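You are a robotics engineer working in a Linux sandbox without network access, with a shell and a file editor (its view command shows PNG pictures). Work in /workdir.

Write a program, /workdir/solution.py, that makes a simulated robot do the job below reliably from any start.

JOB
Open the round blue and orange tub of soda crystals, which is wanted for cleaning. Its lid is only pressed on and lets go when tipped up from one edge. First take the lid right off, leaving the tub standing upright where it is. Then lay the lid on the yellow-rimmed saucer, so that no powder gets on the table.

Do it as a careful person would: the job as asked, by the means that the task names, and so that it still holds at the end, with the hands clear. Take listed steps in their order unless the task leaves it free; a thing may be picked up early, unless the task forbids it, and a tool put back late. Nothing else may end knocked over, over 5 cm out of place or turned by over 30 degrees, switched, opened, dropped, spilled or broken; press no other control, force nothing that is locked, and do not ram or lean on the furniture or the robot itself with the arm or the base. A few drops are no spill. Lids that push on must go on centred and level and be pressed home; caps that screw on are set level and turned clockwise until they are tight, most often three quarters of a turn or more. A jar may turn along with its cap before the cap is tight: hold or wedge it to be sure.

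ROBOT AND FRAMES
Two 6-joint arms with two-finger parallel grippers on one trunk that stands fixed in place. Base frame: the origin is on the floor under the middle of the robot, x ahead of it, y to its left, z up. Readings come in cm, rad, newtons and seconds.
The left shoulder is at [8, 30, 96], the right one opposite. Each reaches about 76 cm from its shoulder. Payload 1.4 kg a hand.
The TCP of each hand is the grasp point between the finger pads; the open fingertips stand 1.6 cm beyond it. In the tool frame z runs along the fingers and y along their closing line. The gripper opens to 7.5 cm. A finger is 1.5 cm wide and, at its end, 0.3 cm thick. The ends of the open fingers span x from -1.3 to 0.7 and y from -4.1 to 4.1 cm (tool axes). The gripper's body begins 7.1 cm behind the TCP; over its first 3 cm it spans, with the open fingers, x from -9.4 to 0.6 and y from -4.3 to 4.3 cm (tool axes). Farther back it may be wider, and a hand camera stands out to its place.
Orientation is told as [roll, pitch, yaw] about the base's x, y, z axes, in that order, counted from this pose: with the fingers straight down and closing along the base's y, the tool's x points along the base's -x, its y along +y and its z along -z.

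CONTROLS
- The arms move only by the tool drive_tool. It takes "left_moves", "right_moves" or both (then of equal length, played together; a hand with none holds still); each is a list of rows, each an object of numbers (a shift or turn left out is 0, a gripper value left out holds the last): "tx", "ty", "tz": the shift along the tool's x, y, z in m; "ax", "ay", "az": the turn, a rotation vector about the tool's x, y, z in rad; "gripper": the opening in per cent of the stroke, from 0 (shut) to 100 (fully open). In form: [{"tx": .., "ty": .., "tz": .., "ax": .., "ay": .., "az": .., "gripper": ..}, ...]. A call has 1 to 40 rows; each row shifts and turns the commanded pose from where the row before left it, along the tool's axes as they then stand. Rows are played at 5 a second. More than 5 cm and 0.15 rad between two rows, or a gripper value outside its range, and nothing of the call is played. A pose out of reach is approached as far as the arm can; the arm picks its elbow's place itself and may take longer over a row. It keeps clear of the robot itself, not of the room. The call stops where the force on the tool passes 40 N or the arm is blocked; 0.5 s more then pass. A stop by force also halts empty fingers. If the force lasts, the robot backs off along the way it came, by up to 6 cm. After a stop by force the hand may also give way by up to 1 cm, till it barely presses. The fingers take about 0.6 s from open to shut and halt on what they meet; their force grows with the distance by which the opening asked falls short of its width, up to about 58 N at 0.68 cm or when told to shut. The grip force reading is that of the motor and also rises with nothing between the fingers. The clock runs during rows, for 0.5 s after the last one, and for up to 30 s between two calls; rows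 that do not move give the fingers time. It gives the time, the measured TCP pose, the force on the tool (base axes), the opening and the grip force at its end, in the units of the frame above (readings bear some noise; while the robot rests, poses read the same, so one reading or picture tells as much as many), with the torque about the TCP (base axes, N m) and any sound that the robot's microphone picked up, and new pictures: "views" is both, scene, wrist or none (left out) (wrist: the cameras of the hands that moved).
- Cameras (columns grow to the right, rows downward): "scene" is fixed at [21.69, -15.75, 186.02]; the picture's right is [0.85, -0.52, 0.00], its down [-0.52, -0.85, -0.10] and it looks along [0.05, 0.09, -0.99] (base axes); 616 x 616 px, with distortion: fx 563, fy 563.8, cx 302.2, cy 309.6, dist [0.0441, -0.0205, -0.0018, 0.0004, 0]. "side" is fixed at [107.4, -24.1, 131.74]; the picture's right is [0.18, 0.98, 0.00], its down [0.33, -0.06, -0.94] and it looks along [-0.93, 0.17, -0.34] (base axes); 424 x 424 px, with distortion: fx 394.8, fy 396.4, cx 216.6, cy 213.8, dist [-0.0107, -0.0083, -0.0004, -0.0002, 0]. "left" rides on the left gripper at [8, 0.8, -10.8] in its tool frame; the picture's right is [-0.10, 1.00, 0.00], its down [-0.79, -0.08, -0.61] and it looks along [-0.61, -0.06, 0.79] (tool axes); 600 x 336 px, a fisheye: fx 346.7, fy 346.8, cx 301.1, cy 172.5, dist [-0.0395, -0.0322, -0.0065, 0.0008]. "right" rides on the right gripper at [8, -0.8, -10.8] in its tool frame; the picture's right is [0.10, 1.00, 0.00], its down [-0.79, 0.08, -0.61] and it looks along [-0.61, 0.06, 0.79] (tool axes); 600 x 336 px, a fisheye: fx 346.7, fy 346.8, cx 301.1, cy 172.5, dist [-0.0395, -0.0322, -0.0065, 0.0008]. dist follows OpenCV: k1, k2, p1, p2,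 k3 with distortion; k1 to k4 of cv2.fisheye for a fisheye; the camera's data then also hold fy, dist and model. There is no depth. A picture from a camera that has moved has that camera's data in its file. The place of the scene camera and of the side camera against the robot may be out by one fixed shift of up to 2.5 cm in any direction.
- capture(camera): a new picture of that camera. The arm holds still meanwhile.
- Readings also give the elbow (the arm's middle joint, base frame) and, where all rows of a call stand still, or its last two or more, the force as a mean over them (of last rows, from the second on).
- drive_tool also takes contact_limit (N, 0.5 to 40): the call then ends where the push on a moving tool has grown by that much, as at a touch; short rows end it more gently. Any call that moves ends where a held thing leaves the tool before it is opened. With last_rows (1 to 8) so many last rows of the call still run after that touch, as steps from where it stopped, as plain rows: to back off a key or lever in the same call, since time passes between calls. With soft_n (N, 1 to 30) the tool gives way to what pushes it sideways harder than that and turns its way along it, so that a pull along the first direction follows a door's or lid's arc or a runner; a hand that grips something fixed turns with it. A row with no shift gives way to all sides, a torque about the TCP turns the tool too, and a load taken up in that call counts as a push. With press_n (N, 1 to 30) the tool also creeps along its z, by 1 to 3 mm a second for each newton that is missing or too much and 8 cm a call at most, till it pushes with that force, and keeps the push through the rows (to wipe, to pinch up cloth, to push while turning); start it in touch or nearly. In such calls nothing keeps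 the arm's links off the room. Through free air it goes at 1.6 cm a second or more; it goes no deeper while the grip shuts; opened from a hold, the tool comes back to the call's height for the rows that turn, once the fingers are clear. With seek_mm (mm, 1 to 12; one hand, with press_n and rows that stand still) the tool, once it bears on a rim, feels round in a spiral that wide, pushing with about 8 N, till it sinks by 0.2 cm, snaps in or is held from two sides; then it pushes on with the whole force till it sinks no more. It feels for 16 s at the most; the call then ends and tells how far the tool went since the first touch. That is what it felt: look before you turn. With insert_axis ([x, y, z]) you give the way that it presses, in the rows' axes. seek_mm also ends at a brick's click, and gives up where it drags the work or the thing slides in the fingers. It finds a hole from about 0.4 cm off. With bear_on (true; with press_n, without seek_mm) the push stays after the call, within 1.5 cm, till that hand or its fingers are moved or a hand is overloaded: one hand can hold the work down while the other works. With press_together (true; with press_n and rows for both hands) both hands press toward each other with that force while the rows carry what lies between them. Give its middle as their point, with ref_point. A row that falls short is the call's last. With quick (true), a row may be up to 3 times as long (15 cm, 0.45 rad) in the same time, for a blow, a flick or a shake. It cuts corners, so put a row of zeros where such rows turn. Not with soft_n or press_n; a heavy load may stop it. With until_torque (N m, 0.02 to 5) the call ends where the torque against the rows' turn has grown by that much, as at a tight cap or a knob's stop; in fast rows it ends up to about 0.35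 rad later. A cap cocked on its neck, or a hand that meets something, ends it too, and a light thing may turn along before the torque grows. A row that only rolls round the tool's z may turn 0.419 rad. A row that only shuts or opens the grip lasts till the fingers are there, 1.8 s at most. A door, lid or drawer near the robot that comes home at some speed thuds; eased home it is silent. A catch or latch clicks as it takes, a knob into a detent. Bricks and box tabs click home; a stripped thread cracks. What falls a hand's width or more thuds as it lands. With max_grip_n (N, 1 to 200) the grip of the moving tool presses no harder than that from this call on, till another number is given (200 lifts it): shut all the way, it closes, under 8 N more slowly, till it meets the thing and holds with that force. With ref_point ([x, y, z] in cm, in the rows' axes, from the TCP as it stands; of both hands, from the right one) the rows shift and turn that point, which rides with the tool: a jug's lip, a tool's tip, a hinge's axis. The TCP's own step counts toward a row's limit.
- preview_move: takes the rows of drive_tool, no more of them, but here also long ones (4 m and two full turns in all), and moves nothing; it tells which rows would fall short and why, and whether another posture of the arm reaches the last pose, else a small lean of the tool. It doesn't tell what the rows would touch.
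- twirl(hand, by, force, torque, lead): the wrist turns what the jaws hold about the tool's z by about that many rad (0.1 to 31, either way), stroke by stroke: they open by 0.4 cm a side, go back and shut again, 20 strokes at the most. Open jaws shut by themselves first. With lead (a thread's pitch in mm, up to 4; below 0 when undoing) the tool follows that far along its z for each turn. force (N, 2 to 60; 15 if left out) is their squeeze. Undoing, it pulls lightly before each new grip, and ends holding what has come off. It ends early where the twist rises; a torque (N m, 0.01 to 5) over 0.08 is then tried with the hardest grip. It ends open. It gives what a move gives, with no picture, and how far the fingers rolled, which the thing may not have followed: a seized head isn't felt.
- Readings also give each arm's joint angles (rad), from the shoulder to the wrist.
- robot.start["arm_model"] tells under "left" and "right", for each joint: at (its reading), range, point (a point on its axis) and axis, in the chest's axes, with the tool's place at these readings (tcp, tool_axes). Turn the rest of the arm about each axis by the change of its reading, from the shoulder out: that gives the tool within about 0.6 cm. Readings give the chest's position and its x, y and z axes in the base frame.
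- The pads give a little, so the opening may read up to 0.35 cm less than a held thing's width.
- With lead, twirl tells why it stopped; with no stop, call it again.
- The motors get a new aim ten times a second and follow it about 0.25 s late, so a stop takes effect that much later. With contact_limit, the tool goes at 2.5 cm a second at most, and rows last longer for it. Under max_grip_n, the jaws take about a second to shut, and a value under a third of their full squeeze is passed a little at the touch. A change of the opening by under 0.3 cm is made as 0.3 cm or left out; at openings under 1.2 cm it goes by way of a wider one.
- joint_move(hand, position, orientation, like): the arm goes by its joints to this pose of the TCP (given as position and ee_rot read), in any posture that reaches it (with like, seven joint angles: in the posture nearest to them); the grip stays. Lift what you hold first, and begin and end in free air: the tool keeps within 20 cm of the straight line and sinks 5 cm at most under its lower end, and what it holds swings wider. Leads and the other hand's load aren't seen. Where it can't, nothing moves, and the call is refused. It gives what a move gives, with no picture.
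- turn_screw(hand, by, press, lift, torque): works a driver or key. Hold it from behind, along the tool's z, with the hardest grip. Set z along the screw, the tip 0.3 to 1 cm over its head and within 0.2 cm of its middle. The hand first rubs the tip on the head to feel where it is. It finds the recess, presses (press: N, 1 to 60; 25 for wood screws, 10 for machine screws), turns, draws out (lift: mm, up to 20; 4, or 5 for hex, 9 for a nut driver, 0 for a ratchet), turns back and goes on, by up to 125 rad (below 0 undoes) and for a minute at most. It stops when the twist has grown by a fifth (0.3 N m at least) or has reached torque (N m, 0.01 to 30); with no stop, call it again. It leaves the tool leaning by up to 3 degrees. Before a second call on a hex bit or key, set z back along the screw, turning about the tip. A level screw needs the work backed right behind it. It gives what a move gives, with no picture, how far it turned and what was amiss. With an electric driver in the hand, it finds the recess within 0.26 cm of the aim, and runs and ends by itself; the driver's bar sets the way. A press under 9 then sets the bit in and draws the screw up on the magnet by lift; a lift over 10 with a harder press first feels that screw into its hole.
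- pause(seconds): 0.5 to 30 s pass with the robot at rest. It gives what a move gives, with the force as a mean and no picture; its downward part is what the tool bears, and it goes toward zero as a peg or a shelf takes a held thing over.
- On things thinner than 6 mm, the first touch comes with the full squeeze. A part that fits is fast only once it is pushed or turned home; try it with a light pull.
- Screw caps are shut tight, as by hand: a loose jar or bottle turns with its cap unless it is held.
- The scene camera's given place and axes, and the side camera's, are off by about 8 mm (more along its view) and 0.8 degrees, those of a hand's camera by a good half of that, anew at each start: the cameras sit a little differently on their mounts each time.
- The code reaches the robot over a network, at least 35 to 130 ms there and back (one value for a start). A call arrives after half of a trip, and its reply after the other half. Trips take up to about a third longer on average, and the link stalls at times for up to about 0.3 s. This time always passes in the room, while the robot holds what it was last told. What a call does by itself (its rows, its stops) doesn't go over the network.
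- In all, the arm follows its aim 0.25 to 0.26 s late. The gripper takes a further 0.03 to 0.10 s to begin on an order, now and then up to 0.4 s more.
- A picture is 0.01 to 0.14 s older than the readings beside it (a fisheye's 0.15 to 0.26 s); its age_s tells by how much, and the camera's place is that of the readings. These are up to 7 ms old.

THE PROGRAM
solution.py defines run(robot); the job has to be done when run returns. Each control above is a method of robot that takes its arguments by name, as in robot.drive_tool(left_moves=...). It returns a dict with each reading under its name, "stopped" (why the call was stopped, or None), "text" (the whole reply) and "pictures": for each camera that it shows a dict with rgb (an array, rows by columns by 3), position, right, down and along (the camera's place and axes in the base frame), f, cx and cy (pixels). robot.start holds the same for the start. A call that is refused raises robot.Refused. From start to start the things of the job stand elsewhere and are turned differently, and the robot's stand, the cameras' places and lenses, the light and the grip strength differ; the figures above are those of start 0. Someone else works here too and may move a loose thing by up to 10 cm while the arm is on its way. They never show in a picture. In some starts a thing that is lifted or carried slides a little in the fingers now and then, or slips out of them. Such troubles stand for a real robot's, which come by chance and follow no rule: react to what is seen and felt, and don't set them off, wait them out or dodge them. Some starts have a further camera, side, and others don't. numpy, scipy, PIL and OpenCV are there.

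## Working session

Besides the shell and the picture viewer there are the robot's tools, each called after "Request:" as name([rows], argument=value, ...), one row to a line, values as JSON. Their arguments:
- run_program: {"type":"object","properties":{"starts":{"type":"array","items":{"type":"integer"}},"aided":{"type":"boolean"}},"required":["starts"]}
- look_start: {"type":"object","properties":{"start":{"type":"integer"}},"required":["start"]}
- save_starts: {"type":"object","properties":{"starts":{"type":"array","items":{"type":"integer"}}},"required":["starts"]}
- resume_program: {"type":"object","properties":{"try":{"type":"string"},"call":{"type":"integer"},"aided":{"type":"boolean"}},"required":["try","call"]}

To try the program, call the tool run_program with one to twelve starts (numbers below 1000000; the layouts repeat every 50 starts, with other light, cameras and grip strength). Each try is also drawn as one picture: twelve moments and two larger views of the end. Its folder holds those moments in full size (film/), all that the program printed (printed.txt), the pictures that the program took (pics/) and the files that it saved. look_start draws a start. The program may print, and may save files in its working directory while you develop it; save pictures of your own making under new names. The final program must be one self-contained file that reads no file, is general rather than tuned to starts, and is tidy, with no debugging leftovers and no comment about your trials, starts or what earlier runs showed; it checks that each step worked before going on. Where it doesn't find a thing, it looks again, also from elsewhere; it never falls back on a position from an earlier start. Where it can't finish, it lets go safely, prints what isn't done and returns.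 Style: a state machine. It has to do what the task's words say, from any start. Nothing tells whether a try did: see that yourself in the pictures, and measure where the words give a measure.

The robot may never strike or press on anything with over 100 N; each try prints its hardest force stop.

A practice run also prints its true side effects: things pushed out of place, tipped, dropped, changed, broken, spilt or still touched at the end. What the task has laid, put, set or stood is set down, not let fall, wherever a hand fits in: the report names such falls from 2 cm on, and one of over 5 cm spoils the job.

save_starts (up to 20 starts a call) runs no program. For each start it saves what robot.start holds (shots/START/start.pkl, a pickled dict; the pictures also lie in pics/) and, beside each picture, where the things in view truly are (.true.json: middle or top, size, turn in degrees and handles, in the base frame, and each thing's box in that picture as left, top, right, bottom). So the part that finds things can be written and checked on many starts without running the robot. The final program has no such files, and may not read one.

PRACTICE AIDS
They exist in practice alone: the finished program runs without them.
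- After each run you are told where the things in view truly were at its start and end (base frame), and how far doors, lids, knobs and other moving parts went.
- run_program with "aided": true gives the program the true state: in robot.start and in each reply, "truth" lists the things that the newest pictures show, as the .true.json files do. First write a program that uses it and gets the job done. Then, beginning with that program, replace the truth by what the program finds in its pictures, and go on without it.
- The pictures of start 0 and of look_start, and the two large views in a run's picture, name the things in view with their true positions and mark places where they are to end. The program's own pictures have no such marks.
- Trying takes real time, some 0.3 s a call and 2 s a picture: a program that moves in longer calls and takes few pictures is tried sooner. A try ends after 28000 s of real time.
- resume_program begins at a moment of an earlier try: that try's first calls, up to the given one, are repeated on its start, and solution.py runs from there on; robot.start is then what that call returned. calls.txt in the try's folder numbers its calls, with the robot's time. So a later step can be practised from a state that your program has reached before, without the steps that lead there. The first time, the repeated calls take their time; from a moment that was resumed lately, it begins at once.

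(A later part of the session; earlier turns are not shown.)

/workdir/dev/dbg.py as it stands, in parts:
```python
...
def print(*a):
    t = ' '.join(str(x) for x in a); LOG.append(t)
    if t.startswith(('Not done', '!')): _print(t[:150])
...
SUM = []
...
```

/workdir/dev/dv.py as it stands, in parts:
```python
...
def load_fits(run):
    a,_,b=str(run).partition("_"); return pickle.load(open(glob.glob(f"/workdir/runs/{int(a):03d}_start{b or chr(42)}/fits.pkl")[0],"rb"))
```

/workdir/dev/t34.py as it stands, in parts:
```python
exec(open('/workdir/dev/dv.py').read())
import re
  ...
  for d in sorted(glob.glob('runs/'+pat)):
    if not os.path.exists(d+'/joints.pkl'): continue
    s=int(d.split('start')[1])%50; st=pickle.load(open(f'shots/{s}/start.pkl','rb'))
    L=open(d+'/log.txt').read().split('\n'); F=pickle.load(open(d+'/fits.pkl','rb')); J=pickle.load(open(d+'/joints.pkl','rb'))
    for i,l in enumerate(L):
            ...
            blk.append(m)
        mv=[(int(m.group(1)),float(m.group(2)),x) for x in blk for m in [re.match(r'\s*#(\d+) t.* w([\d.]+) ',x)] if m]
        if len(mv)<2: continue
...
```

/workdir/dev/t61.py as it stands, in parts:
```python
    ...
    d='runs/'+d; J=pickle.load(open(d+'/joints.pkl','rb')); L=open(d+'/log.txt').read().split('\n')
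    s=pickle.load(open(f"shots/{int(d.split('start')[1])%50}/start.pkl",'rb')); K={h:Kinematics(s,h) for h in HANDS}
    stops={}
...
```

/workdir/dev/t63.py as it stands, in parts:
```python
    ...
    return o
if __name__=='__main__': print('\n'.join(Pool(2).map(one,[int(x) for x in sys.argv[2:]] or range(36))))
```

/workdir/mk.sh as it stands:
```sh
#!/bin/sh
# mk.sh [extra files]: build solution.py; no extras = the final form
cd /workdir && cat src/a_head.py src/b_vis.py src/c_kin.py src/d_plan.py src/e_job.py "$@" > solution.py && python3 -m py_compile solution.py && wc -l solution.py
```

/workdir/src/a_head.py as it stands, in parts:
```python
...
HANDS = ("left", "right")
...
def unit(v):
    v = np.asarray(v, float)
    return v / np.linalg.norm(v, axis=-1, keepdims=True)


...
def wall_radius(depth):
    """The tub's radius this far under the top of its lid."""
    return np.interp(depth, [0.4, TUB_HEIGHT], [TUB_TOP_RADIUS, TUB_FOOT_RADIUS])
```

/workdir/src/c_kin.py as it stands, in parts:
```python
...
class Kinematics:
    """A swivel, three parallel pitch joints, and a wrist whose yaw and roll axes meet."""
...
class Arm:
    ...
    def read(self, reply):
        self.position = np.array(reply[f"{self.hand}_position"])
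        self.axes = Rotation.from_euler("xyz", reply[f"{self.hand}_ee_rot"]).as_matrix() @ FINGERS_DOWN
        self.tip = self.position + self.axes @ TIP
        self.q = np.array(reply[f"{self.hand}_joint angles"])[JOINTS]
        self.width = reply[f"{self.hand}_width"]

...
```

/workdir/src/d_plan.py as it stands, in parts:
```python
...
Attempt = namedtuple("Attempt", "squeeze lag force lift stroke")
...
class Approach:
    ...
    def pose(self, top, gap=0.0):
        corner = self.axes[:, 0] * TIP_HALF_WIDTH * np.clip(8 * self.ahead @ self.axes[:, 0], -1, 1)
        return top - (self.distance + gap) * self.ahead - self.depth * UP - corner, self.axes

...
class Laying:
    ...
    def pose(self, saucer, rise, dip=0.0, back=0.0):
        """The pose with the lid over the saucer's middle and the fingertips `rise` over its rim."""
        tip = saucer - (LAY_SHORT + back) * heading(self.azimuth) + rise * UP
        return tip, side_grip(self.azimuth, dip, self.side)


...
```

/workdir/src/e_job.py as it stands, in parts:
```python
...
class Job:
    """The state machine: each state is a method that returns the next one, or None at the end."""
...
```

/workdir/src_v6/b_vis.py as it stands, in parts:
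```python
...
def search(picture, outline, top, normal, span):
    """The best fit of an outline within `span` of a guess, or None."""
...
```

Request:
run_program(starts=[4,54,104,8,58,108,24,74,124,0,50,100], aided=true)

```text
start 4: the program ran to its end; ended at 89 s after 73 calls; force stops 0; side effects: none; picture: runs/044_start4/film.png
truly, at the start (base frame, cm): soda crystals tub middle [36.4, -20.1, 94.0], turned 156.0 degrees; lid middle [36.4, -20.1, 99.2], turned 156.0 degrees; saucer middle [44.0, -3.9, 89.5], turned -93.0 degrees; ramekin middle [53.8, -42.0, 90.9], turned -90.0 degrees; monitor power button middle [40.8, -81.6, 103.6], slid to -0.0 (shut 0.0, open 0.2); round stool seat middle [9.0, -56.0, 64.3], turned to -0.0 degrees (shut -1350.0, open 4050.0)
truly, at the end (base frame, cm): soda crystals tub middle [36.7, -20.5, 94.0], turned 152.0 degrees; lid middle [36.8, -20.5, 99.3], turned 155.0 degrees; saucer middle [44.0, -3.9, 89.5], turned -93.0 degrees; ramekin middle [53.8, -42.0, 90.9], turned -90.0 degrees
truly, parts that move: monitor power button slides from 0 (shut) to 2 (open) mm: -0 at the start, -0 to -0 on the way, -0 at the end; round stool seat turns from -1350 (shut) to 4050 (open) degrees: -0 at the start, -0 to -0 on the way, -0 at the end
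! } on the saucer ({job.setbacks[-1]}).")
                                               ~~~~~~~~~~~~^^^^
IndexError: list index out of range

! var0  Q6- Q9- Q12+ lid off 18.1 z99.3 t0 n73

start 54: the program ran to its end; ended at 77 s after 53 calls; force stops 0; side effects: none; picture: runs/044_start54/film.png
truly, at the start (base frame, cm): soda crystals tub middle [36.4, -20.1, 94.0], turned 156.0 degrees; lid middle [36.4, -20.1, 99.2], turned 156.0 degrees; saucer middle [44.0, -3.9, 89.5], turned -93.0 degrees; ramekin middle [53.8, -42.0, 90.9], turned -90.0 degrees; monitor power button middle [40.8, -81.6, 103.6], slid to -0.0 (shut 0.0, open 0.2); round stool seat middle [9.0, -56.0, 64.3], turned to -0.0 degrees (shut -1350.0, open 4050.0)
truly, at the end (base frame, cm): soda crystals tub middle [36.7, -20.3, 94.0], turned 151.0 degrees; lid middle [36.8, -20.3, 99.3], turned 150.0 degrees; saucer middle [44.0, -3.9, 89.5], turned -93.0 degrees; ramekin middle [53.8, -42.0, 90.9], turned -90.0 degrees
truly, parts that move: monitor power button slides from 0 (shut) to 2 (open) mm: -0 at the start, -0 to -0 on the way, -0 at the end; round stool seat turns from -1350 (shut) to 4050 (open) degrees: -0 at the start, -0 to -0 on the way, -0 at the end
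! } on the saucer ({job.setbacks[-1]}).")
                                               ~~~~~~~~~~~~^^^^
IndexError: list index out of range

! var1  Q6- Q9+ lid off 17.9 z99.3 t0 n53

start 104: the program ran to its end; ended at 64 s after 49 calls; force stops 0; side effects: none; picture: runs/044_start104/film.png
truly, at the start (base frame, cm): soda crystals tub middle [36.4, -20.1, 94.0], turned 156.0 degrees; lid middle [36.4, -20.1, 99.2], turned 156.0 degrees; saucer middle [44.0, -3.9, 89.5], turned -93.0 degrees; ramekin middle [53.8, -42.0, 90.9], turned -90.0 degrees; monitor power button middle [40.8, -81.6, 103.6], slid to -0.0 (shut 0.0, open 0.2); round stool seat middle [9.0, -56.0, 64.3], turned to -0.0 degrees (shut -1350.0, open 4050.0)
truly, at the end (base frame, cm): soda crystals tub middle [36.8, -20.6, 94.0], turned 157.0 degrees; lid middle [36.7, -20.5, 99.3], turned 156.0 degrees; saucer middle [44.0, -3.9, 89.5], turned -93.0 degrees; ramekin middle [53.8, -42.0, 90.9], turned -90.0 degrees
truly, parts that move: monitor power button slides from 0 (shut) to 2 (open) mm: -0 at the start, -0 to -0 on the way, -0 at the end; round stool seat turns from -1350 (shut) to 4050 (open) degrees: -0 at the start, -0 to -0 on the way, -0 at the end
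! } on the saucer ({job.setbacks[-1]}).")
                                               ~~~~~~~~~~~~^^^^
IndexError: list index out of range

! var2  Q6- Q9+ lid off 18.1 z99.3 t0 n49

start 8: the program ran to its end; ended at 92 s after 82 calls; force stops 0; side effects: none; picture: runs/044_start8/film.png
truly, at the start (base frame, cm): soda crystals tub middle [52.5, -17.9, 94.0], turned -50.0 degrees; lid middle [52.5, -17.9, 99.2], turned -50.0 degrees; saucer middle [38.8, 21.9, 89.5], turned -80.0 degrees; monitor power button middle [40.8, -76.6, 103.6], slid to -0.0 (shut 0.0, open 0.2); round stool seat middle [9.0, -51.0, 64.3], turned to -0.0 degrees (shut -1350.0, open 4050.0)
truly, at the end (base frame, cm): soda crystals tub middle [53.7, -18.7, 94.0], turned -54.0 degrees; lid middle [53.6, -18.7, 99.3], turned -56.0 degrees; saucer middle [38.8, 21.9, 89.5], turned -80.0 degrees; ramekin middle [65.0, -32.8, 90.9], turned -90.0 degrees
truly, parts that move: monitor power button slides from 0 (shut) to 2 (open) mm: -0 at the start, -0 to -0 on the way, -0 at the end; round stool seat turns from -1350 (shut) to 4050 (open) degrees: -0 at the start, -0 to -0 on the way, -0 at the end
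! } on the saucer ({job.setbacks[-1]}).")
                                               ~~~~~~~~~~~~^^^^
IndexError: list index out of range

! var0  Q6- Q9- Q12+ lid off 43.2 z99.3 t0 n82

start 58: the program ran to its end; ended at 68 s after 53 calls; force stops 0; side effects: none; picture: runs/044_start58/film.png
truly, at the start (base frame, cm): soda crystals tub middle [52.5, -17.9, 94.0], turned -50.0 degrees; lid middle [52.5, -17.9, 99.2], turned -50.0 degrees; saucer middle [38.8, 21.9, 89.5], turned -80.0 degrees; monitor power button middle [40.8, -76.6, 103.6], slid to -0.0 (shut 0.0, open 0.2); round stool seat middle [9.0, -51.0, 64.3], turned to -0.0 degrees (shut -1350.0, open 4050.0)
truly, at the end (base frame, cm): soda crystals tub middle [53.0, -18.0, 94.0], turned -52.0 degrees; lid middle [53.1, -18.0, 99.3], turned -52.0 degrees; saucer middle [38.8, 21.9, 89.5], turned -80.0 degrees; ramekin middle [65.0, -32.8, 90.9], turned -90.0 degrees
truly, parts that move: monitor power button slides from 0 (shut) to 2 (open) mm: -0 at the start, -0 to -0 on the way, -0 at the end; round stool seat turns from -1350 (shut) to 4050 (open) degrees: -0 at the start, -0 to -0 on the way, -0 at the end
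! } on the saucer ({job.setbacks[-1]}).")
                                               ~~~~~~~~~~~~^^^^
IndexError: list index out of range

! var1  Q6- Q9+ lid off 42.4 z99.3 t0 n53

start 108: the program ran to its end; ended at 182 s after 163 calls; force stops 0; side effects: tub with lid is still touched; tub with lid/cap is still touched; picture: runs/044_start108/film.png
truly, at the start (base frame, cm): soda crystals tub middle [52.5, -17.9, 94.0], turned -50.0 degrees; lid middle [52.5, -17.9, 99.2], turned -50.0 degrees; saucer middle [38.8, 21.9, 89.5], turned -80.0 degrees; monitor power button middle [40.8, -76.6, 103.6], slid to -0.0 (shut 0.0, open 0.2); round stool seat middle [9.0, -51.0, 64.3], turned to -0.0 degrees (shut -1350.0, open 4050.0)
truly, at the end (base frame, cm): soda crystals tub middle [53.7, -18.6, 94.0], turned -57.0 degrees; lid middle [53.7, -18.6, 99.2], turned -57.0 degrees; saucer middle [38.8, 21.9, 89.5], turned -80.0 degrees; ramekin middle [65.0, -32.8, 90.9], turned -90.0 degrees
truly, parts that move: monitor power button slides from 0 (shut) to 2 (open) mm: -0 at the start, -0 to -0 on the way, -0 at the end; round stool seat turns from -1350 (shut) to 4050 (open) degrees: -0 at the start, -0 to -0 on the way, -0 at the end
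! pry: stopped in row 2 (left hand): the arm was blocked (hand on s
Not done: take the lid off the tub and lay it on the saucer (stopped in row 2 (left hand): the arm was blocked (hand on something outside); the comman
! var2  Q6- Q9- Q12- Q15- Q18- lid off 43.2 z99.2 t0 n163

start 24: the program ran to its end; ended at 52 s after 33 calls; force stops 0; side effects: none; picture: runs/044_start24/film.png
truly, at the start (base frame, cm): soda crystals tub middle [38.2, -17.1, 94.0], turned 178.0 degrees; lid middle [38.2, -17.1, 99.2], turned 178.0 degrees; saucer middle [52.4, 11.8, 89.5], turned -11.0 degrees; ramekin middle [58.2, -42.0, 90.9], turned -90.0 degrees; monitor power button middle [40.8, -81.6, 103.6], slid to -0.0 (shut 0.0, open 0.2); round stool seat middle [9.0, -56.0, 64.3], turned to -0.0 degrees (shut -1350.0, open 4050.0)
truly, at the end (base frame, cm): soda crystals tub middle [38.2, -17.2, 94.0], turned 178.0 degrees; lid middle [38.2, -17.1, 99.3], turned 177.0 degrees; saucer middle [52.4, 11.8, 89.5], turned -11.0 degrees; ramekin middle [58.2, -42.0, 90.9], turned -90.0 degrees
truly, parts that move: monitor power button slides from 0 (shut) to 2 (open) mm: -0 at the start, -0 to -0 on the way, -0 at the end; round stool seat turns from -1350 (shut) to 4050 (open) degrees: -0 at the start, -0 to -0 on the way, -0 at the end
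! } on the saucer ({job.setbacks[-1]}).")
                                               ~~~~~~~~~~~~^^^^
IndexError: list index out of range

! var0  Q6+ lid off 32.2 z99.3 t0 n33

start 74: the program ran to its end; ended at 141 s after 120 calls; force stops 0; side effects: none; picture: runs/044_start74/film.png
truly, at the start (base frame, cm): soda crystals tub middle [38.2, -17.1, 94.0], turned 178.0 degrees; lid middle [38.2, -17.1, 99.2], turned 178.0 degrees; saucer middle [52.4, 11.8, 89.5], turned -11.0 degrees; ramekin middle [58.2, -42.0, 90.9], turned -90.0 degrees; monitor power button middle [40.8, -81.6, 103.6], slid to -0.0 (shut 0.0, open 0.2); round stool seat middle [9.0, -56.0, 64.3], turned to -0.0 degrees (shut -1350.0, open 4050.0)
truly, at the end (base frame, cm): soda crystals tub middle [39.1, -17.6, 94.0], turned 173.0 degrees; lid middle [39.1, -17.5, 99.3], turned 175.0 degrees; saucer middle [52.4, 11.8, 89.5], turned -11.0 degrees; ramekin middle [58.2, -42.0, 90.9], turned -90.0 degrees
truly, parts that move: monitor power button slides from 0 (shut) to 2 (open) mm: -0 at the start, -0 to -0 on the way, -0 at the end; round stool seat turns from -1350 (shut) to 4050 (open) degrees: -0 at the start, -0 to -0 on the way, -0 at the end
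! } on the saucer ({job.setbacks[-1]}).")
                                               ~~~~~~~~~~~~^^^^
IndexError: list index out of range

! var1  Q6- Q9- Q12- Q15- Q18+ lid off 32.2 z99.3 t0 n120

start 124: the program ran to its end; ended at 167 s after 161 calls; force stops 0; side effects: none; picture: runs/044_start124/film.png
truly, at the start (base frame, cm): soda crystals tub middle [38.2, -17.1, 94.0], turned 178.0 degrees; lid middle [38.2, -17.1, 99.2], turned 178.0 degrees; saucer middle [52.4, 11.8, 89.5], turned -11.0 degrees; ramekin middle [58.2, -42.0, 90.9], turned -90.0 degrees; monitor power button middle [40.8, -81.6, 103.6], slid to -0.0 (shut 0.0, open 0.2); round stool seat middle [9.0, -56.0, 64.3], turned to -0.0 degrees (shut -1350.0, open 4050.0)
truly, at the end (base frame, cm): soda crystals tub middle [39.7, -17.9, 94.0], turned 171.0 degrees; lid middle [39.7, -17.9, 99.2], turned 171.0 degrees; saucer middle [52.4, 11.8, 89.5], turned -11.0 degrees; ramekin middle [58.2, -42.0, 90.9], turned -90.0 degrees
truly, parts that move: monitor power button slides from 0 (shut) to 2 (open) mm: -0 at the start, -0 to -0 on the way, -0 at the end; round stool seat turns from -1350 (shut) to 4050 (open) degrees: -0 at the start, -0 to -0 on the way, -0 at the end
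! unclamp: the lid does not let go
Not done: take the lid off the tub and lay it on the saucer (the lid does not let go).
! var2  Q6- Q9- Q12- Q15- Q18- Q21- Q22- lid off 32.3 z99.2 t0 n161

start 0: the program ran to its end; ended at 132 s after 118 calls; force stops 0; side effects: none; picture: runs/044_start0/film.png
truly, at the start (base frame, cm): soda crystals tub middle [42.8, -0.7, 94.0], turned -33.0 degrees; lid middle [42.8, -0.7, 99.2], turned -33.0 degrees; saucer middle [39.6, 17.7, 89.5], turned 117.0 degrees; monitor power button middle [40.8, -76.6, 103.6], slid to -0.0 (shut 0.0, open 0.2); round stool seat middle [9.0, -51.0, 64.3], turned to -0.0 degrees (shut -1350.0, open 4050.0); ramekin middle [65.0, -31.8, 90.9], turned -90.0 degrees
truly, at the end (base frame, cm): soda crystals tub middle [44.2, -1.3, 94.0], turned -44.0 degrees; lid middle [44.1, -1.2, 99.3], turned -46.0 degrees; saucer middle [39.6, 17.7, 89.5], turned 117.0 degrees; ramekin middle [65.0, -31.8, 90.9], turned -90.0 degrees
truly, parts that move: monitor power button slides from 0 (shut) to 2 (open) mm: -0 at the start, -0 to -0 on the way, -0 at the end; round stool seat turns from -1350 (shut) to 4050 (open) degrees: -0 at the start, -0 to -0 on the way, -0 at the end
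! } on the saucer ({job.setbacks[-1]}).")
                                               ~~~~~~~~~~~~^^^^
IndexError: list index out of range

! var0  Q6- Q9- Q12- Q15- Q18+ lid off 19.4 z99.3 t0 n118

start 50: the program ran to its end; ended at 53 s after 34 calls; force stops 0; side effects: none; picture: runs/044_start50/film.png
truly, at the start (base frame, cm): soda crystals tub middle [42.8, -0.7, 94.0], turned -33.0 degrees; lid middle [42.8, -0.7, 99.2], turned -33.0 degrees; saucer middle [39.6, 17.7, 89.5], turned 117.0 degrees; monitor power button middle [40.8, -76.6, 103.6], slid to -0.0 (shut 0.0, open 0.2); round stool seat middle [9.0, -51.0, 64.3], turned to -0.0 degrees (shut -1350.0, open 4050.0); ramekin middle [65.0, -31.8, 90.9], turned -90.0 degrees
truly, at the end (base frame, cm): soda crystals tub middle [42.9, -0.8, 94.0], turned -34.0 degrees; lid middle [42.9, -0.8, 99.3], turned -35.0 degrees; saucer middle [39.6, 17.7, 89.5], turned 117.0 degrees; ramekin middle [65.0, -31.8, 90.9], turned -90.0 degrees
truly, parts that move: monitor power button slides from 0 (shut) to 2 (open) mm: -0 at the start, -0 to -0 on the way, -0 at the end; round stool seat turns from -1350 (shut) to 4050 (open) degrees: -0 at the start, -0 to -0 on the way, -0 at the end
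! } on the saucer ({job.setbacks[-1]}).")
                                               ~~~~~~~~~~~~^^^^
IndexError: list index out of range

! var1  Q6+ lid off 18.8 z99.3 t0 n34

start 100: the program ran to its end; ended at 163 s after 162 calls; force stops 0; side effects: none; picture: runs/044_start100/film.png
truly, at the start (base frame, cm): soda crystals tub middle [42.8, -0.7, 94.0], turned -33.0 degrees; lid middle [42.8, -0.7, 99.2], turned -33.0 degrees; saucer middle [39.6, 17.7, 89.5], turned 117.0 degrees; monitor power button middle [40.8, -76.6, 103.6], slid to -0.0 (shut 0.0, open 0.2); round stool seat middle [9.0, -51.0, 64.3], turned to -0.0 degrees (shut -1350.0, open 4050.0); ramekin middle [65.0, -31.8, 90.9], turned -90.0 degrees
truly, at the end (base frame, cm): soda crystals tub middle [43.3, -0.8, 94.0], turned -40.0 degrees; lid middle [43.3, -0.8, 99.2], turned -40.0 degrees; saucer middle [39.6, 17.7, 89.5], turned 117.0 degrees; ramekin middle [65.0, -31.8, 90.9], turned -90.0 degrees
truly, parts that move: monitor power button slides from 0 (shut) to 2 (open) mm: -0 at the start, -0 to -0 on the way, -0 at the end; round stool seat turns from -1350 (shut) to 4050 (open) degrees: -0 at the start, -0 to -0 on the way, -0 at the end
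! unclamp: the lid does not let go
Not done: take the lid off the tub and lay it on the saucer (the lid does not let go).
! var2  Q6- Q9- Q12- Q15- Q18- Q21- Q24- lid off 18.9 z99.2 t0 n162
```

```bash
cd /workdir && cat dev/t34.py; cat > dev/t64.py <<'E'
exec(open('/workdir/dev/dv.py').read())
import re
def rows(pat):
  for d in sorted(sum([glob.glob('runs/'+p) for p in pat],[])):
    try: J=pickle.load(open(d+'/joints.pkl','rb')); L=open(d+'/log.txt').read().split('\n'); F=pickle.load(open(d+'/fits.pkl','rb'))
    except Exception: continue
    s=pickle.load(open(f"shots/{int(d.split('start')[1])%50}/start.pkl",'rb')); K={h:Kinematics(s,h) for h in HANDS}
    for i,l in enumerate(L):
        if l!='pry': continue
        blk=[]
        for x in L[i+1:]:
            if re.fullmatch('[a-z_]+',x): break
            blk.append(x)
        ns=[int(m[1]) for x in blk if (m:=re.match(r'  #(\d+) t',x))]; res=[x for x in blk if 'POPPED' in x]
        if not res: continue
        j=[x for x in J if x['n']==ns[0]][0]; f=[x for x in F if x['n']==ns[0]+1]
        if not f: continue
        top,nrm,found,share=f[0]['fit']; k=K[j['hand']]; p,R=k.pose(j['q'])
        ws=[float(re.search(r' w([\d.]+)',x)[1]) for x in blk if re.match(r'  #\d+ t',x)]
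        tl=[int(m[1]) for x in blk if re.match(r'  #\d+ t',x) and (m:=re.search(r'soda\[.*?\]t(\d+)',x))]
        c=R.T@(top-p); n=R.T@nrm; sg=np.sign(n[1]); w=ws[0]
        def at(y,x):
            P=np.array([x,y,1.55]); dep=(c-P)@n; rad=c-dep*n-P; return np.linalg.norm(rad)-wall_radius(dep),unit(rad),dep
        g=[[at(u*sg*w/2,x)[0] for x in (-0.75,0.45)] for u in (-1,1)]; xi=int(np.argmin(g[0])); _,inw,dep=at(-sg*w/2,(-0.75,0.45)[xi])
        N=unit(inw+0.05*n)
        j2=[x for x in J if x['n']==ns[1]][0]; dz=(k.pose(j2['q'])[0]-p)@nrm; dl=(k.pose(j2['q'])[0]-p)@np.cross(nrm,inw)
        yield dict(run=d[5:].replace('_start','_'),Q=float(res[0].split()[-1]),ok='True' in res[0],sx=np.degrees(np.arcsin(N[0])),ly=-sg*np.degrees(np.arcsin(N[1])),sway=np.degrees(np.arcsin(n[0]))*1,gap=min(g[0]),rec=min(g[1])-min(g[0]),dep=dep,dz=dz,dw=ws[1]-w,dl=dl,tilt=tl[1] if len(tl)>1 else -1,share=share)
if __name__=='__main__':
    last=None
    for r in rows(sys.argv[1:]):
        print(f"{r['run'] if r['run']!=last else '':8s} Q{r['Q']:2.0f}{'+' if r['ok'] else ' '} nx{r['sx']:4.0f} lean{r['ly']:5.1f} upx{r['sway']:4.0f} gap{r['gap']:5.2f} rec{r['rec']:5.2f} dep{r['dep']:.1f} up{r['dz']+r['dw']/2:5.2f} low{r['dz']-r['dw']/2:5.2f} lat{r['dl']:5.2f} t{r['tilt']}"); last=r['run']
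E
python3 dev/t64.py '044*' '043_start24'
```

```text
exec(open('/workdir/dev/dv.py').read())
import re
def push(kin,q,aim):
    G=np.column_stack([kin.give(q,e) for e in np.eye(3)]); w=1/FRICTION_LAG
    return np.linalg.lstsq(G*w[:,None],(aim-q)*w,rcond=None)[0]
for pat in sys.argv[1:]:
  for d in sorted(glob.glob('runs/'+pat)):
    if not os.path.exists(d+'/joints.pkl'): continue
    s=int(d.split('start')[1])%50; st=pickle.load(open(f'shots/{s}/start.pkl','rb'))
    L=open(d+'/log.txt').read().split('\n'); F=pickle.load(open(d+'/fits.pkl','rb')); J=pickle.load(open(d+'/joints.pkl','rb'))
    for i,l in enumerate(L):
        if l!='pry': continue
        blk=[]
        for m in L[i+1:]:
            if re.fullmatch('[a-z_]+',m): break
            blk.append(m)
        mv=[(int(m.group(1)),float(m.group(2)),x) for x in blk for m in [re.match(r'\s*#(\d+) t.* w([\d.]+) ',x)] if m]
        if len(mv)<2: continue
        j=[next(x for x in J if x['n']==n) for n,_,_ in mv]; kin=Kinematics(st,j[0]['hand'])
        f=next((f for f in F if f['n']==mv[0][0]+1),None)
        if f is None: continue
        top,n=f['fit'][:2]; pos,ax=kin.pose(j[0]['q']); w=mv[0][1]; side=np.sign(ax[2,1])
        def gap(p): v=p-top; h=-(v@n); return np.linalg.norm(v+h*n)-wall_radius(h)
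        def fg(sg,w): return min(gap(pos+ax@[x,sg*side*w/2,1.55]) for x in (-0.75,0.45))
        low=pos+ax@[-0.15,-side*w/2,1.55]; v=top-low; inw=unit(v-n*(v@n)); wn=unit(inw+n*0.0505)
        loc=wn@ax
        tips=[kin.pose(x['q']) for x in j]; z=[(p+a@TIP)@n for p,a in tips]
        Fo=push(kin,j[0]['q'],j[0]['aim'])
        pop=[re.search(r'lid\[[^]]*\]t(\d+)',x) for _,_,x in mv]; pop=[int(p.group(1)) for p in pop if p]
        print(f"{d[5:].replace('_start','_'):7s} {j[0]['hand'][0]} sl{np.degrees(np.arcsin(loc[0])):4.0f} lean{-side*np.degrees(np.arcsin(loc[1])):5.1f} gap{fg(-1,w):5.2f} dgap{fg(1,w)-fg(-1,w):5.2f}/{fg(1,3.4)-fg(-1,3.4):5.2f} clear{(top@n-0.88)-(z[0]+w/2+0.2):5.2f} Q{Fo@inw:4.0f} T{Fo@np.cross(n,inw):3.0f} U{Fo[2]:4.1f} dw{mv[1][1]-w:4.1f} slid{(z[0]-w/2)-(z[1]-mv[1][1]/2):4.1f} t{pop[1:-1]} {[x.split()[1][0] for x in blk if 'POPPED' in x]} sh{f['fit'][3]:.2f}")
043_24   Q15  nx -17 lean  2.7 upx -17 gap 0.24 rec 0.10 dep3.5 up 0.86 low-1.21 lat 0.01 t1
         Q21  nx -14 lean  1.2 upx -16 gap 0.23 rec 0.06 dep4.0 up 1.19 low-1.55 lat-0.03 t2
         Q27  nx -14 lean  1.1 upx -17 gap 0.24 rec 0.05 dep4.0 up 1.03 low-1.99 lat-0.04 t3
         Q15+ nx -33 lean  3.4 upx  -9 gap 0.34 rec 0.11 dep3.3 up 1.26 low-0.43 lat-0.00 t0
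044_0    Q 6  nx -35 lean  4.2 upx -16 gap 0.47 rec 0.15 dep3.7 up 1.23 low-1.18 lat 0.03 t0
         Q 9  nx -32 lean  3.7 upx -17 gap 0.38 rec 0.14 dep3.5 up 0.73 low-1.46 lat 0.00 t1
         Q12  nx -33 lean  3.5 upx -17 gap 0.39 rec 0.13 dep3.7 up 0.99 low-1.39 lat 0.01 t1
         Q15  nx -34 lean  3.9 upx -16 gap 0.37 rec 0.14 dep3.5 up 0.71 low-1.34 lat-0.00 t1
         Q18+ nx -35 lean  4.0 upx -16 gap 0.36 rec 0.14 dep3.7 up 0.81 low-1.46 lat-0.02 t0
044_100  Q 6  nx -37 lean  9.3 upx -20 gap 0.39 rec 0.31 dep3.3 up 1.74 low-0.36 lat 0.00 t0
         Q 9  nx -37 lean  9.2 upx -19 gap 0.33 rec 0.30 dep3.3 up 1.50 low-0.60 lat-0.03 t0
         Q12  nx -37 lean  9.0 upx -19 gap 0.40 rec 0.29 dep3.4 up 1.56 low-0.36 lat 0.03 t0
         Q15  nx -38 lean  9.1 upx -19 gap 0.38 rec 0.30 dep3.5 up 1.74 low-0.36 lat 0.04 t0
         Q18  nx -38 lean  8.9 upx -19 gap 0.36 rec 0.30 dep3.4 up 1.56 low-0.42 lat 0.04 t0
         Q21  nx -37 lean  9.3 upx -20 gap 0.35 rec 0.31 dep3.5 up 1.84 low-0.24 lat 0.01 t0
         Q24  nx -37 lean  8.4 upx -18 gap 0.36 rec 0.28 dep3.5 up 1.60 low-0.28 lat 0.03 t0
044_104  Q 6  nx -27 lean  8.2 upx -19 gap 0.39 rec 0.27 dep3.5 up 2.11 low-0.38 lat-0.04 t0
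         Q 9+ nx -24 lean  7.7 upx -20 gap 0.38 rec 0.26 dep3.5 up 1.71 low-0.68 lat 0.01 t0
044_108  Q 6  nx -22 lean 14.1 upx -13 gap 0.54 rec 0.43 dep2.7 up 1.58 low-0.20 lat-0.04 t0
         Q 9  nx -31 lean  9.7 upx -12 gap 0.48 rec 0.31 dep3.8 up 1.90 low-0.38 lat-0.01 t0
         Q12  nx -27 lean 13.1 upx -13 gap 0.44 rec 0.40 dep3.4 up 1.70 low-0.18 lat-0.04 t0
         Q15  nx -34 lean 10.0 upx -12 gap 0.44 rec 0.31 dep3.5 up 1.83 low-0.16 lat-0.06 t0
         Q18  nx -28 lean 12.2 upx -13 gap 0.44 rec 0.38 dep3.6 up 1.75 low-0.22 lat-0.04 t0
044_124  Q 6  nx -31 lean  9.1 upx -19 gap 0.53 rec 0.31 dep3.5 up 1.90 low-0.29 lat 0.05 t0
         Q 9  nx -31 lean  9.7 upx -19 gap 0.56 rec 0.32 dep3.5 up 1.91 low-0.20 lat 0.05 t0
         Q12  nx -30 lean  9.1 upx -19 gap 0.56 rec 0.30 dep3.6 up 2.08 low-0.12 lat 0.07 t0
         Q15  nx -31 lean  9.0 upx -19 gap 0.52 rec 0.31 dep3.6 up 1.95 low-0.05 lat 0.05 t0
         Q18  nx -31 lean  8.9 upx -18 gap 0.57 rec 0.30 dep3.6 up 1.87 low-0.12 lat 0.07 t0
         Q21  nx -32 lean  9.5 upx -18 gap 0.61 rec 0.32 dep3.5 up 1.81 low-0.16 lat 0.06 t0
         Q22  nx -31 lean  9.3 upx -18 gap 0.60 rec 0.29 dep3.4 up 1.70 low-0.17 lat 0.08 t0
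044_24   Q 6+ nx -31 lean  3.3 upx  -9 gap 0.33 rec 0.11 dep3.8 up 2.03 low-0.56 lat-0.01 t0
044_4    Q 6  nx -31 lean  3.4 upx  -9 gap 0.30 rec 0.11 dep3.3 up 0.49 low-1.58 lat 0.04 t0
         Q 9  nx -33 lean  3.6 upx -10 gap 0.31 rec 0.12 dep3.6 up 0.86 low-1.27 lat 0.03 t1
         Q12+ nx -33 lean  3.4 upx  -8 gap 0.30 rec 0.11 dep3.2 up 0.59 low-1.21 lat 0.06 t0
044_50   Q 6+ nx -36 lean  5.8 upx -18 gap 0.39 rec 0.21 dep3.6 up 1.86 low-0.56 lat 0.09 t0
044_54   Q 6  nx -33 lean  6.9 upx -11 gap 0.51 rec 0.22 dep3.5 up 1.07 low-1.14 lat 0.03 t0
         Q 9+ nx -32 lean  6.4 upx -11 gap 0.46 rec 0.21 dep3.6 up 1.62 low-0.59 lat 0.04 t0
044_58   Q 6  nx -34 lean  7.0 upx -10 gap 0.41 rec 0.23 dep3.2 up 1.08 low-0.91 lat-0.03 t0
         Q 9+ nx -33 lean  6.7 upx -10 gap 0.46 rec 0.21 dep3.0 up 0.27 low-1.54 lat 0.03 t0
044_74   Q 6  nx -32 lean  6.9 upx -18 gap 0.46 rec 0.24 dep3.4 up 1.30 low-0.78 lat 0.02 t0
         Q 9  nx -31 lean  6.3 upx -18 gap 0.44 rec 0.22 dep3.5 up 1.66 low-0.58 lat 0.02 t0
         Q12  nx -32 lean  6.4 upx -17 gap 0.42 rec 0.22 dep3.5 up 1.34 low-0.67 lat 0.02 t0
         Q15  nx -32 lean  6.4 upx -17 gap 0.46 rec 0.21 dep3.4 up 1.54 low-0.48 lat 0.06 t0
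         Q18+ nx -31 lean  6.0 upx -17 gap 0.45 rec 0.21 dep3.3 up 1.56 low-0.27 lat 0.04 t0
044_8    Q 6  nx -13 lean  4.0 upx  -8 gap 0.43 rec 0.13 dep3.0 up 0.07 low-1.77 lat 0.01 t0
         Q 9  nx -12 lean  3.9 upx  -8 gap 0.50 rec 0.12 dep3.3 up 0.25 low-1.55 lat 0.01 t0
         Q12+ nx -10 lean  3.7 upx  -8 gap 0.40 rec 0.12 dep3.5 up 1.54 low-0.57 lat 0.01 t0
```

```bash
cd /workdir; cat > dev/f_lad.py <<'E'

import os,re
ATTEMPTS = tuple(Attempt(q, 10.8, 60.0, 3.0, 2.0) for q in (4.5, 6.0, 9.0, 12.0, 15.0, 18.0))
_m = re.search(r'start(\d+)', os.getcwd()); VARIANT = int(_m[1]) // 50 if _m else -1
SUM.append(f'var{VARIANT}')
PRY_DEPTH, PRY_WIDTH = 2.25, 0.4
PRY_LEAN = np.radians([6.5, 8.5, 10.5][VARIANT % 3])
def _end(s): s.lid_laid = True
Job.sight_lid = Job.recover = _end
E
./mk.sh dev/dbg.py dev/f_lad.py
```

```text
1475 solution.py
```

Request:
run_program(starts=[4,54,104,8,58,108,24,74,124,0,50,100], aided=true)

```text
start 4: the program ran to its end; ended at 85 s after 71 calls; force stops 0; side effects: none; picture: runs/045_start4/film.png
truly, at the start (base frame, cm): soda crystals tub middle [36.4, -20.1, 94.0], turned 156.0 degrees; lid middle [36.4, -20.1, 99.2], turned 156.0 degrees; saucer middle [44.0, -3.9, 89.5], turned -93.0 degrees; ramekin middle [53.8, -42.0, 90.9], turned -90.0 degrees; monitor power button middle [40.8, -81.6, 103.6], slid to -0.0 (shut 0.0, open 0.2); round stool seat middle [9.0, -56.0, 64.3], turned to -0.0 degrees (shut -1350.0, open 4050.0)
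truly, at the end (base frame, cm): soda crystals tub middle [36.7, -20.4, 94.0], turned 151.0 degrees; lid middle [36.7, -20.4, 99.3], turned 150.0 degrees; saucer middle [44.0, -3.9, 89.5], turned -93.0 degrees; ramekin middle [53.8, -42.0, 90.9], turned -90.0 degrees
truly, parts that move: monitor power button slides from 0 (shut) to 2 (open) mm: -0 at the start, -0 to -0 on the way, -0 at the end; round stool seat turns from -1350 (shut) to 4050 (open) degrees: -0 at the start, -0 to -0 on the way, -0 at the end
! var0 Q4- Q6- Q9+ lid off 18.0 z99.3 t0 n71

start 54: the program ran to its end; ended at 71 s after 51 calls; force stops 0; side effects: none; picture: runs/045_start54/film.png
truly, at the start (base frame, cm): soda crystals tub middle [36.4, -20.1, 94.0], turned 156.0 degrees; lid middle [36.4, -20.1, 99.2], turned 156.0 degrees; saucer middle [44.0, -3.9, 89.5], turned -93.0 degrees; ramekin middle [53.8, -42.0, 90.9], turned -90.0 degrees; monitor power button middle [40.8, -81.6, 103.6], slid to -0.0 (shut 0.0, open 0.2); round stool seat middle [9.0, -56.0, 64.3], turned to -0.0 degrees (shut -1350.0, open 4050.0)
truly, at the end (base frame, cm): soda crystals tub middle [36.7, -20.3, 94.0], turned 152.0 degrees; lid middle [36.7, -20.3, 99.3], turned 151.0 degrees; saucer middle [44.0, -3.9, 89.5], turned -93.0 degrees; ramekin middle [53.8, -42.0, 90.9], turned -90.0 degrees
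truly, parts that move: monitor power button slides from 0 (shut) to 2 (open) mm: -0 at the start, -0 to -0 on the way, -0 at the end; round stool seat turns from -1350 (shut) to 4050 (open) degrees: -0 at the start, -0 to -0 on the way, -0 at the end
! var1 Q4- Q6+ lid off 18.0 z99.3 t0 n51

start 104: the program ran to its end; ended at 49 s after 32 calls; force stops 0; side effects: none; picture: runs/045_start104/film.png
truly, at the start (base frame, cm): soda crystals tub middle [36.4, -20.1, 94.0], turned 156.0 degrees; lid middle [36.4, -20.1, 99.2], turned 156.0 degrees; saucer middle [44.0, -3.9, 89.5], turned -93.0 degrees; ramekin middle [53.8, -42.0, 90.9], turned -90.0 degrees; monitor power button middle [40.8, -81.6, 103.6], slid to -0.0 (shut 0.0, open 0.2); round stool seat middle [9.0, -56.0, 64.3], turned to -0.0 degrees (shut -1350.0, open 4050.0)
truly, at the end (base frame, cm): soda crystals tub middle [36.5, -20.4, 94.0], turned 158.0 degrees; lid middle [36.5, -20.3, 99.3], turned 156.0 degrees; saucer middle [44.0, -3.9, 89.5], turned -93.0 degrees; ramekin middle [53.8, -42.0, 90.9], turned -90.0 degrees
truly, parts that move: monitor power button slides from 0 (shut) to 2 (open) mm: -0 at the start, -0 to -0 on the way, -0 at the end; round stool seat turns from -1350 (shut) to 4050 (open) degrees: -0 at the start, -0 to -0 on the way, -0 at the end
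! var2 Q4+ lid off 18.0 z99.3 t0 n32

start 8: the program ran to its end; ended at 52 s after 32 calls; force stops 0; side effects: none; picture: runs/045_start8/film.png
truly, at the start (base frame, cm): soda crystals tub middle [52.5, -17.9, 94.0], turned -50.0 degrees; lid middle [52.5, -17.9, 99.2], turned -50.0 degrees; saucer middle [38.8, 21.9, 89.5], turned -80.0 degrees; monitor power button middle [40.8, -76.6, 103.6], slid to -0.0 (shut 0.0, open 0.2); round stool seat middle [9.0, -51.0, 64.3], turned to -0.0 degrees (shut -1350.0, open 4050.0)
truly, at the end (base frame, cm): soda crystals tub middle [52.5, -17.9, 94.0], turned -49.0 degrees; lid middle [52.5, -17.8, 99.3], turned -50.0 degrees; saucer middle [38.8, 21.9, 89.5], turned -80.0 degrees; monitor power button middle [40.8, -76.6, 103.6], slid to -0.0 (shut 0.0, open 0.2); ramekin middle [65.0, -32.8, 90.9], turned -90.0 degrees
truly, parts that move: monitor power button slides from 0 (shut) to 2 (open) mm: -0 at the start, -0 to -0 on the way, -0 at the end; round stool seat turns from -1350 (shut) to 4050 (open) degrees: -0 at the start, -0 to -0 on the way, -0 at the end
! var0 Q4+ lid off 42.0 z99.3 t0 n32

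start 58: the program ran to its end; ended at 68 s after 53 calls; force stops 0; side effects: none; picture: runs/045_start58/film.png
truly, at the start (base frame, cm): soda crystals tub middle [52.5, -17.9, 94.0], turned -50.0 degrees; lid middle [52.5, -17.9, 99.2], turned -50.0 degrees; saucer middle [38.8, 21.9, 89.5], turned -80.0 degrees; monitor power button middle [40.8, -76.6, 103.6], slid to -0.0 (shut 0.0, open 0.2); round stool seat middle [9.0, -51.0, 64.3], turned to -0.0 degrees (shut -1350.0, open 4050.0)
truly, at the end (base frame, cm): soda crystals tub middle [52.8, -18.0, 94.0], turned -52.0 degrees; lid middle [52.8, -18.0, 99.3], turned -52.0 degrees; saucer middle [38.8, 21.9, 89.5], turned -80.0 degrees; ramekin middle [65.0, -32.8, 90.9], turned -90.0 degrees
truly, parts that move: monitor power button slides from 0 (shut) to 2 (open) mm: -0 at the start, -0 to -0 on the way, -0 at the end; round stool seat turns from -1350 (shut) to 4050 (open) degrees: -0 at the start, -0 to -0 on the way, -0 at the end
! var1 Q4- Q6+ lid off 42.3 z99.3 t0 n53

start 108: the program ran to its end; ended at 110 s after 95 calls; force stops 0; side effects: none; picture: runs/045_start108/film.png
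truly, at the start (base frame, cm): soda crystals tub middle [52.5, -17.9, 94.0], turned -50.0 degrees; lid middle [52.5, -17.9, 99.2], turned -50.0 degrees; saucer middle [38.8, 21.9, 89.5], turned -80.0 degrees; monitor power button middle [40.8, -76.6, 103.6], slid to -0.0 (shut 0.0, open 0.2); round stool seat middle [9.0, -51.0, 64.3], turned to -0.0 degrees (shut -1350.0, open 4050.0)
truly, at the end (base frame, cm): soda crystals tub middle [53.5, -18.6, 94.0], turned -56.0 degrees; lid middle [53.5, -18.6, 99.3], turned -56.0 degrees; saucer middle [38.8, 21.9, 89.5], turned -80.0 degrees; ramekin middle [65.0, -32.8, 90.9], turned -90.0 degrees
truly, parts that move: monitor power button slides from 0 (shut) to 2 (open) mm: -0 at the start, -0 to -0 on the way, -0 at the end; round stool seat turns from -1350 (shut) to 4050 (open) degrees: -0 at the start, -0 to -0 on the way, -0 at the end
! var2 Q4- Q6- Q9- Q12+ lid off 43.1 z99.3 t0 n95

start 24: the program ran to its end; ended at 93 s after 78 calls; force stops 0; side effects: none; picture: runs/045_start24/film.png
truly, at the start (base frame, cm): soda crystals tub middle [38.2, -17.1, 94.0], turned 178.0 degrees; lid middle [38.2, -17.1, 99.2], turned 178.0 degrees; saucer middle [52.4, 11.8, 89.5], turned -11.0 degrees; ramekin middle [58.2, -42.0, 90.9], turned -90.0 degrees; monitor power button middle [40.8, -81.6, 103.6], slid to -0.0 (shut 0.0, open 0.2); round stool seat middle [9.0, -56.0, 64.3], turned to -0.0 degrees (shut -1350.0, open 4050.0)
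truly, at the end (base frame, cm): soda crystals tub middle [39.0, -17.2, 94.0], turned 174.0 degrees; lid middle [39.0, -17.2, 99.3], turned 175.0 degrees; saucer middle [52.4, 11.8, 89.5], turned -11.0 degrees; ramekin middle [58.2, -42.0, 90.9], turned -90.0 degrees
truly, parts that move: monitor power button slides from 0 (shut) to 2 (open) mm: -0 at the start, -0 to -0 on the way, -0 at the end; round stool seat turns from -1350 (shut) to 4050 (open) degrees: -0 at the start, -0 to -0 on the way, -0 at the end
! var0 Q4- Q6- Q9+ lid off 31.9 z99.3 t0 n78

start 74: the program ran to its end; ended at 59 s after 38 calls; force stops 0; side effects: none; picture: runs/045_start74/film.png
truly, at the start (base frame, cm): soda crystals tub middle [38.2, -17.1, 94.0], turned 178.0 degrees; lid middle [38.2, -17.1, 99.2], turned 178.0 degrees; saucer middle [52.4, 11.8, 89.5], turned -11.0 degrees; ramekin middle [58.2, -42.0, 90.9], turned -90.0 degrees; monitor power button middle [40.8, -81.6, 103.6], slid to -0.0 (shut 0.0, open 0.2); round stool seat middle [9.0, -56.0, 64.3], turned to -0.0 degrees (shut -1350.0, open 4050.0)
truly, at the end (base frame, cm): soda crystals tub middle [38.5, -17.3, 94.0], turned 175.0 degrees; lid middle [38.5, -17.2, 99.3], turned 176.0 degrees; saucer middle [52.4, 11.8, 89.5], turned -11.0 degrees; ramekin middle [58.2, -42.0, 90.9], turned -90.0 degrees
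truly, parts that move: monitor power button slides from 0 (shut) to 2 (open) mm: -0 at the start, -0 to -0 on the way, -0 at the end; round stool seat turns from -1350 (shut) to 4050 (open) degrees: -0 at the start, -0 to -0 on the way, -0 at the end
! var1 Q4+ lid off 32.2 z99.3 t0 n38

start 124: the program ran to its end; ended at 104 s after 87 calls; force stops 0; side effects: none; picture: runs/045_start124/film.png
truly, at the start (base frame, cm): soda crystals tub middle [38.2, -17.1, 94.0], turned 178.0 degrees; lid middle [38.2, -17.1, 99.2], turned 178.0 degrees; saucer middle [52.4, 11.8, 89.5], turned -11.0 degrees; ramekin middle [58.2, -42.0, 90.9], turned -90.0 degrees; monitor power button middle [40.8, -81.6, 103.6], slid to -0.0 (shut 0.0, open 0.2); round stool seat middle [9.0, -56.0, 64.3], turned to -0.0 degrees (shut -1350.0, open 4050.0)
truly, at the end (base frame, cm): soda crystals tub middle [38.6, -17.4, 94.0], turned 175.0 degrees; lid middle [38.6, -17.4, 99.3], turned 176.0 degrees; saucer middle [52.4, 11.8, 89.5], turned -11.0 degrees; ramekin middle [58.2, -42.0, 90.9], turned -90.0 degrees
truly, parts that move: monitor power button slides from 0 (shut) to 2 (open) mm: -0 at the start, -0 to -0 on the way, -0 at the end; round stool seat turns from -1350 (shut) to 4050 (open) degrees: -0 at the start, -0 to -0 on the way, -0 at the end
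! var2 Q4- Q6- Q9- Q12+ lid off 32.3 z99.3 t0 n87

start 0: the program ran to its end; ended at 50 s after 31 calls; force stops 0; side effects: none; picture: runs/045_start0/film.png
truly, at the start (base frame, cm): soda crystals tub middle [42.8, -0.7, 94.0], turned -33.0 degrees; lid middle [42.8, -0.7, 99.2], turned -33.0 degrees; saucer middle [39.6, 17.7, 89.5], turned 117.0 degrees; monitor power button middle [40.8, -76.6, 103.6], slid to -0.0 (shut 0.0, open 0.2); round stool seat middle [9.0, -51.0, 64.3], turned to -0.0 degrees (shut -1350.0, open 4050.0); ramekin middle [65.0, -31.8, 90.9], turned -90.0 degrees
truly, at the end (base frame, cm): soda crystals tub middle [42.9, -0.7, 94.0], turned -34.0 degrees; lid middle [42.9, -0.7, 99.3], turned -35.0 degrees; saucer middle [39.6, 17.7, 89.5], turned 117.0 degrees; ramekin middle [65.0, -31.8, 90.9], turned -90.0 degrees
truly, parts that move: monitor power button slides from 0 (shut) to 2 (open) mm: -0 at the start, -0 to -0 on the way, -0 at the end; round stool seat turns from -1350 (shut) to 4050 (open) degrees: -0 at the start, -0 to -0 on the way, -0 at the end
! var0 Q4+ lid off 18.7 z99.3 t0 n31

start 50: the program ran to its end; ended at 109 s after 90 calls; force stops 0; side effects: none; picture: runs/045_start50/film.png
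truly, at the start (base frame, cm): soda crystals tub middle [42.8, -0.7, 94.0], turned -33.0 degrees; lid middle [42.8, -0.7, 99.2], turned -33.0 degrees; saucer middle [39.6, 17.7, 89.5], turned 117.0 degrees; monitor power button middle [40.8, -76.6, 103.6], slid to -0.0 (shut 0.0, open 0.2); round stool seat middle [9.0, -51.0, 64.3], turned to -0.0 degrees (shut -1350.0, open 4050.0); ramekin middle [65.0, -31.8, 90.9], turned -90.0 degrees
truly, at the end (base frame, cm): soda crystals tub middle [42.9, -1.1, 94.0], turned -38.0 degrees; lid middle [42.9, -1.1, 99.3], turned -37.0 degrees; saucer middle [39.6, 17.7, 89.5], turned 117.0 degrees; ramekin middle [65.0, -31.8, 90.9], turned -90.0 degrees
truly, parts that move: monitor power button slides from 0 (shut) to 2 (open) mm: -0 at the start, -0 to -0 on the way, -0 at the end; round stool seat turns from -1350 (shut) to 4050 (open) degrees: -0 at the start, -0 to -0 on the way, -0 at the end
! var1 Q4- Q6- Q9- Q12+ lid off 19.1 z99.3 t0 n90

start 100: the program ran to its end; ended at 78 s after 67 calls; force stops 0; side effects: none; picture: runs/045_start100/film.png
truly, at the start (base frame, cm): soda crystals tub middle [42.8, -0.7, 94.0], turned -33.0 degrees; lid middle [42.8, -0.7, 99.2], turned -33.0 degrees; saucer middle [39.6, 17.7, 89.5], turned 117.0 degrees; monitor power button middle [40.8, -76.6, 103.6], slid to -0.0 (shut 0.0, open 0.2); round stool seat middle [9.0, -51.0, 64.3], turned to -0.0 degrees (shut -1350.0, open 4050.0); ramekin middle [65.0, -31.8, 90.9], turned -90.0 degrees
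truly, at the end (base frame, cm): soda crystals tub middle [42.9, -0.9, 94.0], turned -36.0 degrees; lid middle [43.0, -0.9, 99.3], turned -34.0 degrees; saucer middle [39.6, 17.7, 89.5], turned 117.0 degrees; ramekin middle [65.0, -31.8, 90.9], turned -90.0 degrees
truly, parts that move: monitor power button slides from 0 (shut) to 2 (open) mm: -0 at the start, -0 to -0 on the way, -0 at the end; round stool seat turns from -1350 (shut) to 4050 (open) degrees: -0 at the start, -0 to -0 on the way, -0 at the end
! var2 Q4- Q6- Q9+ lid off 18.9 z99.3 t0 n67
```

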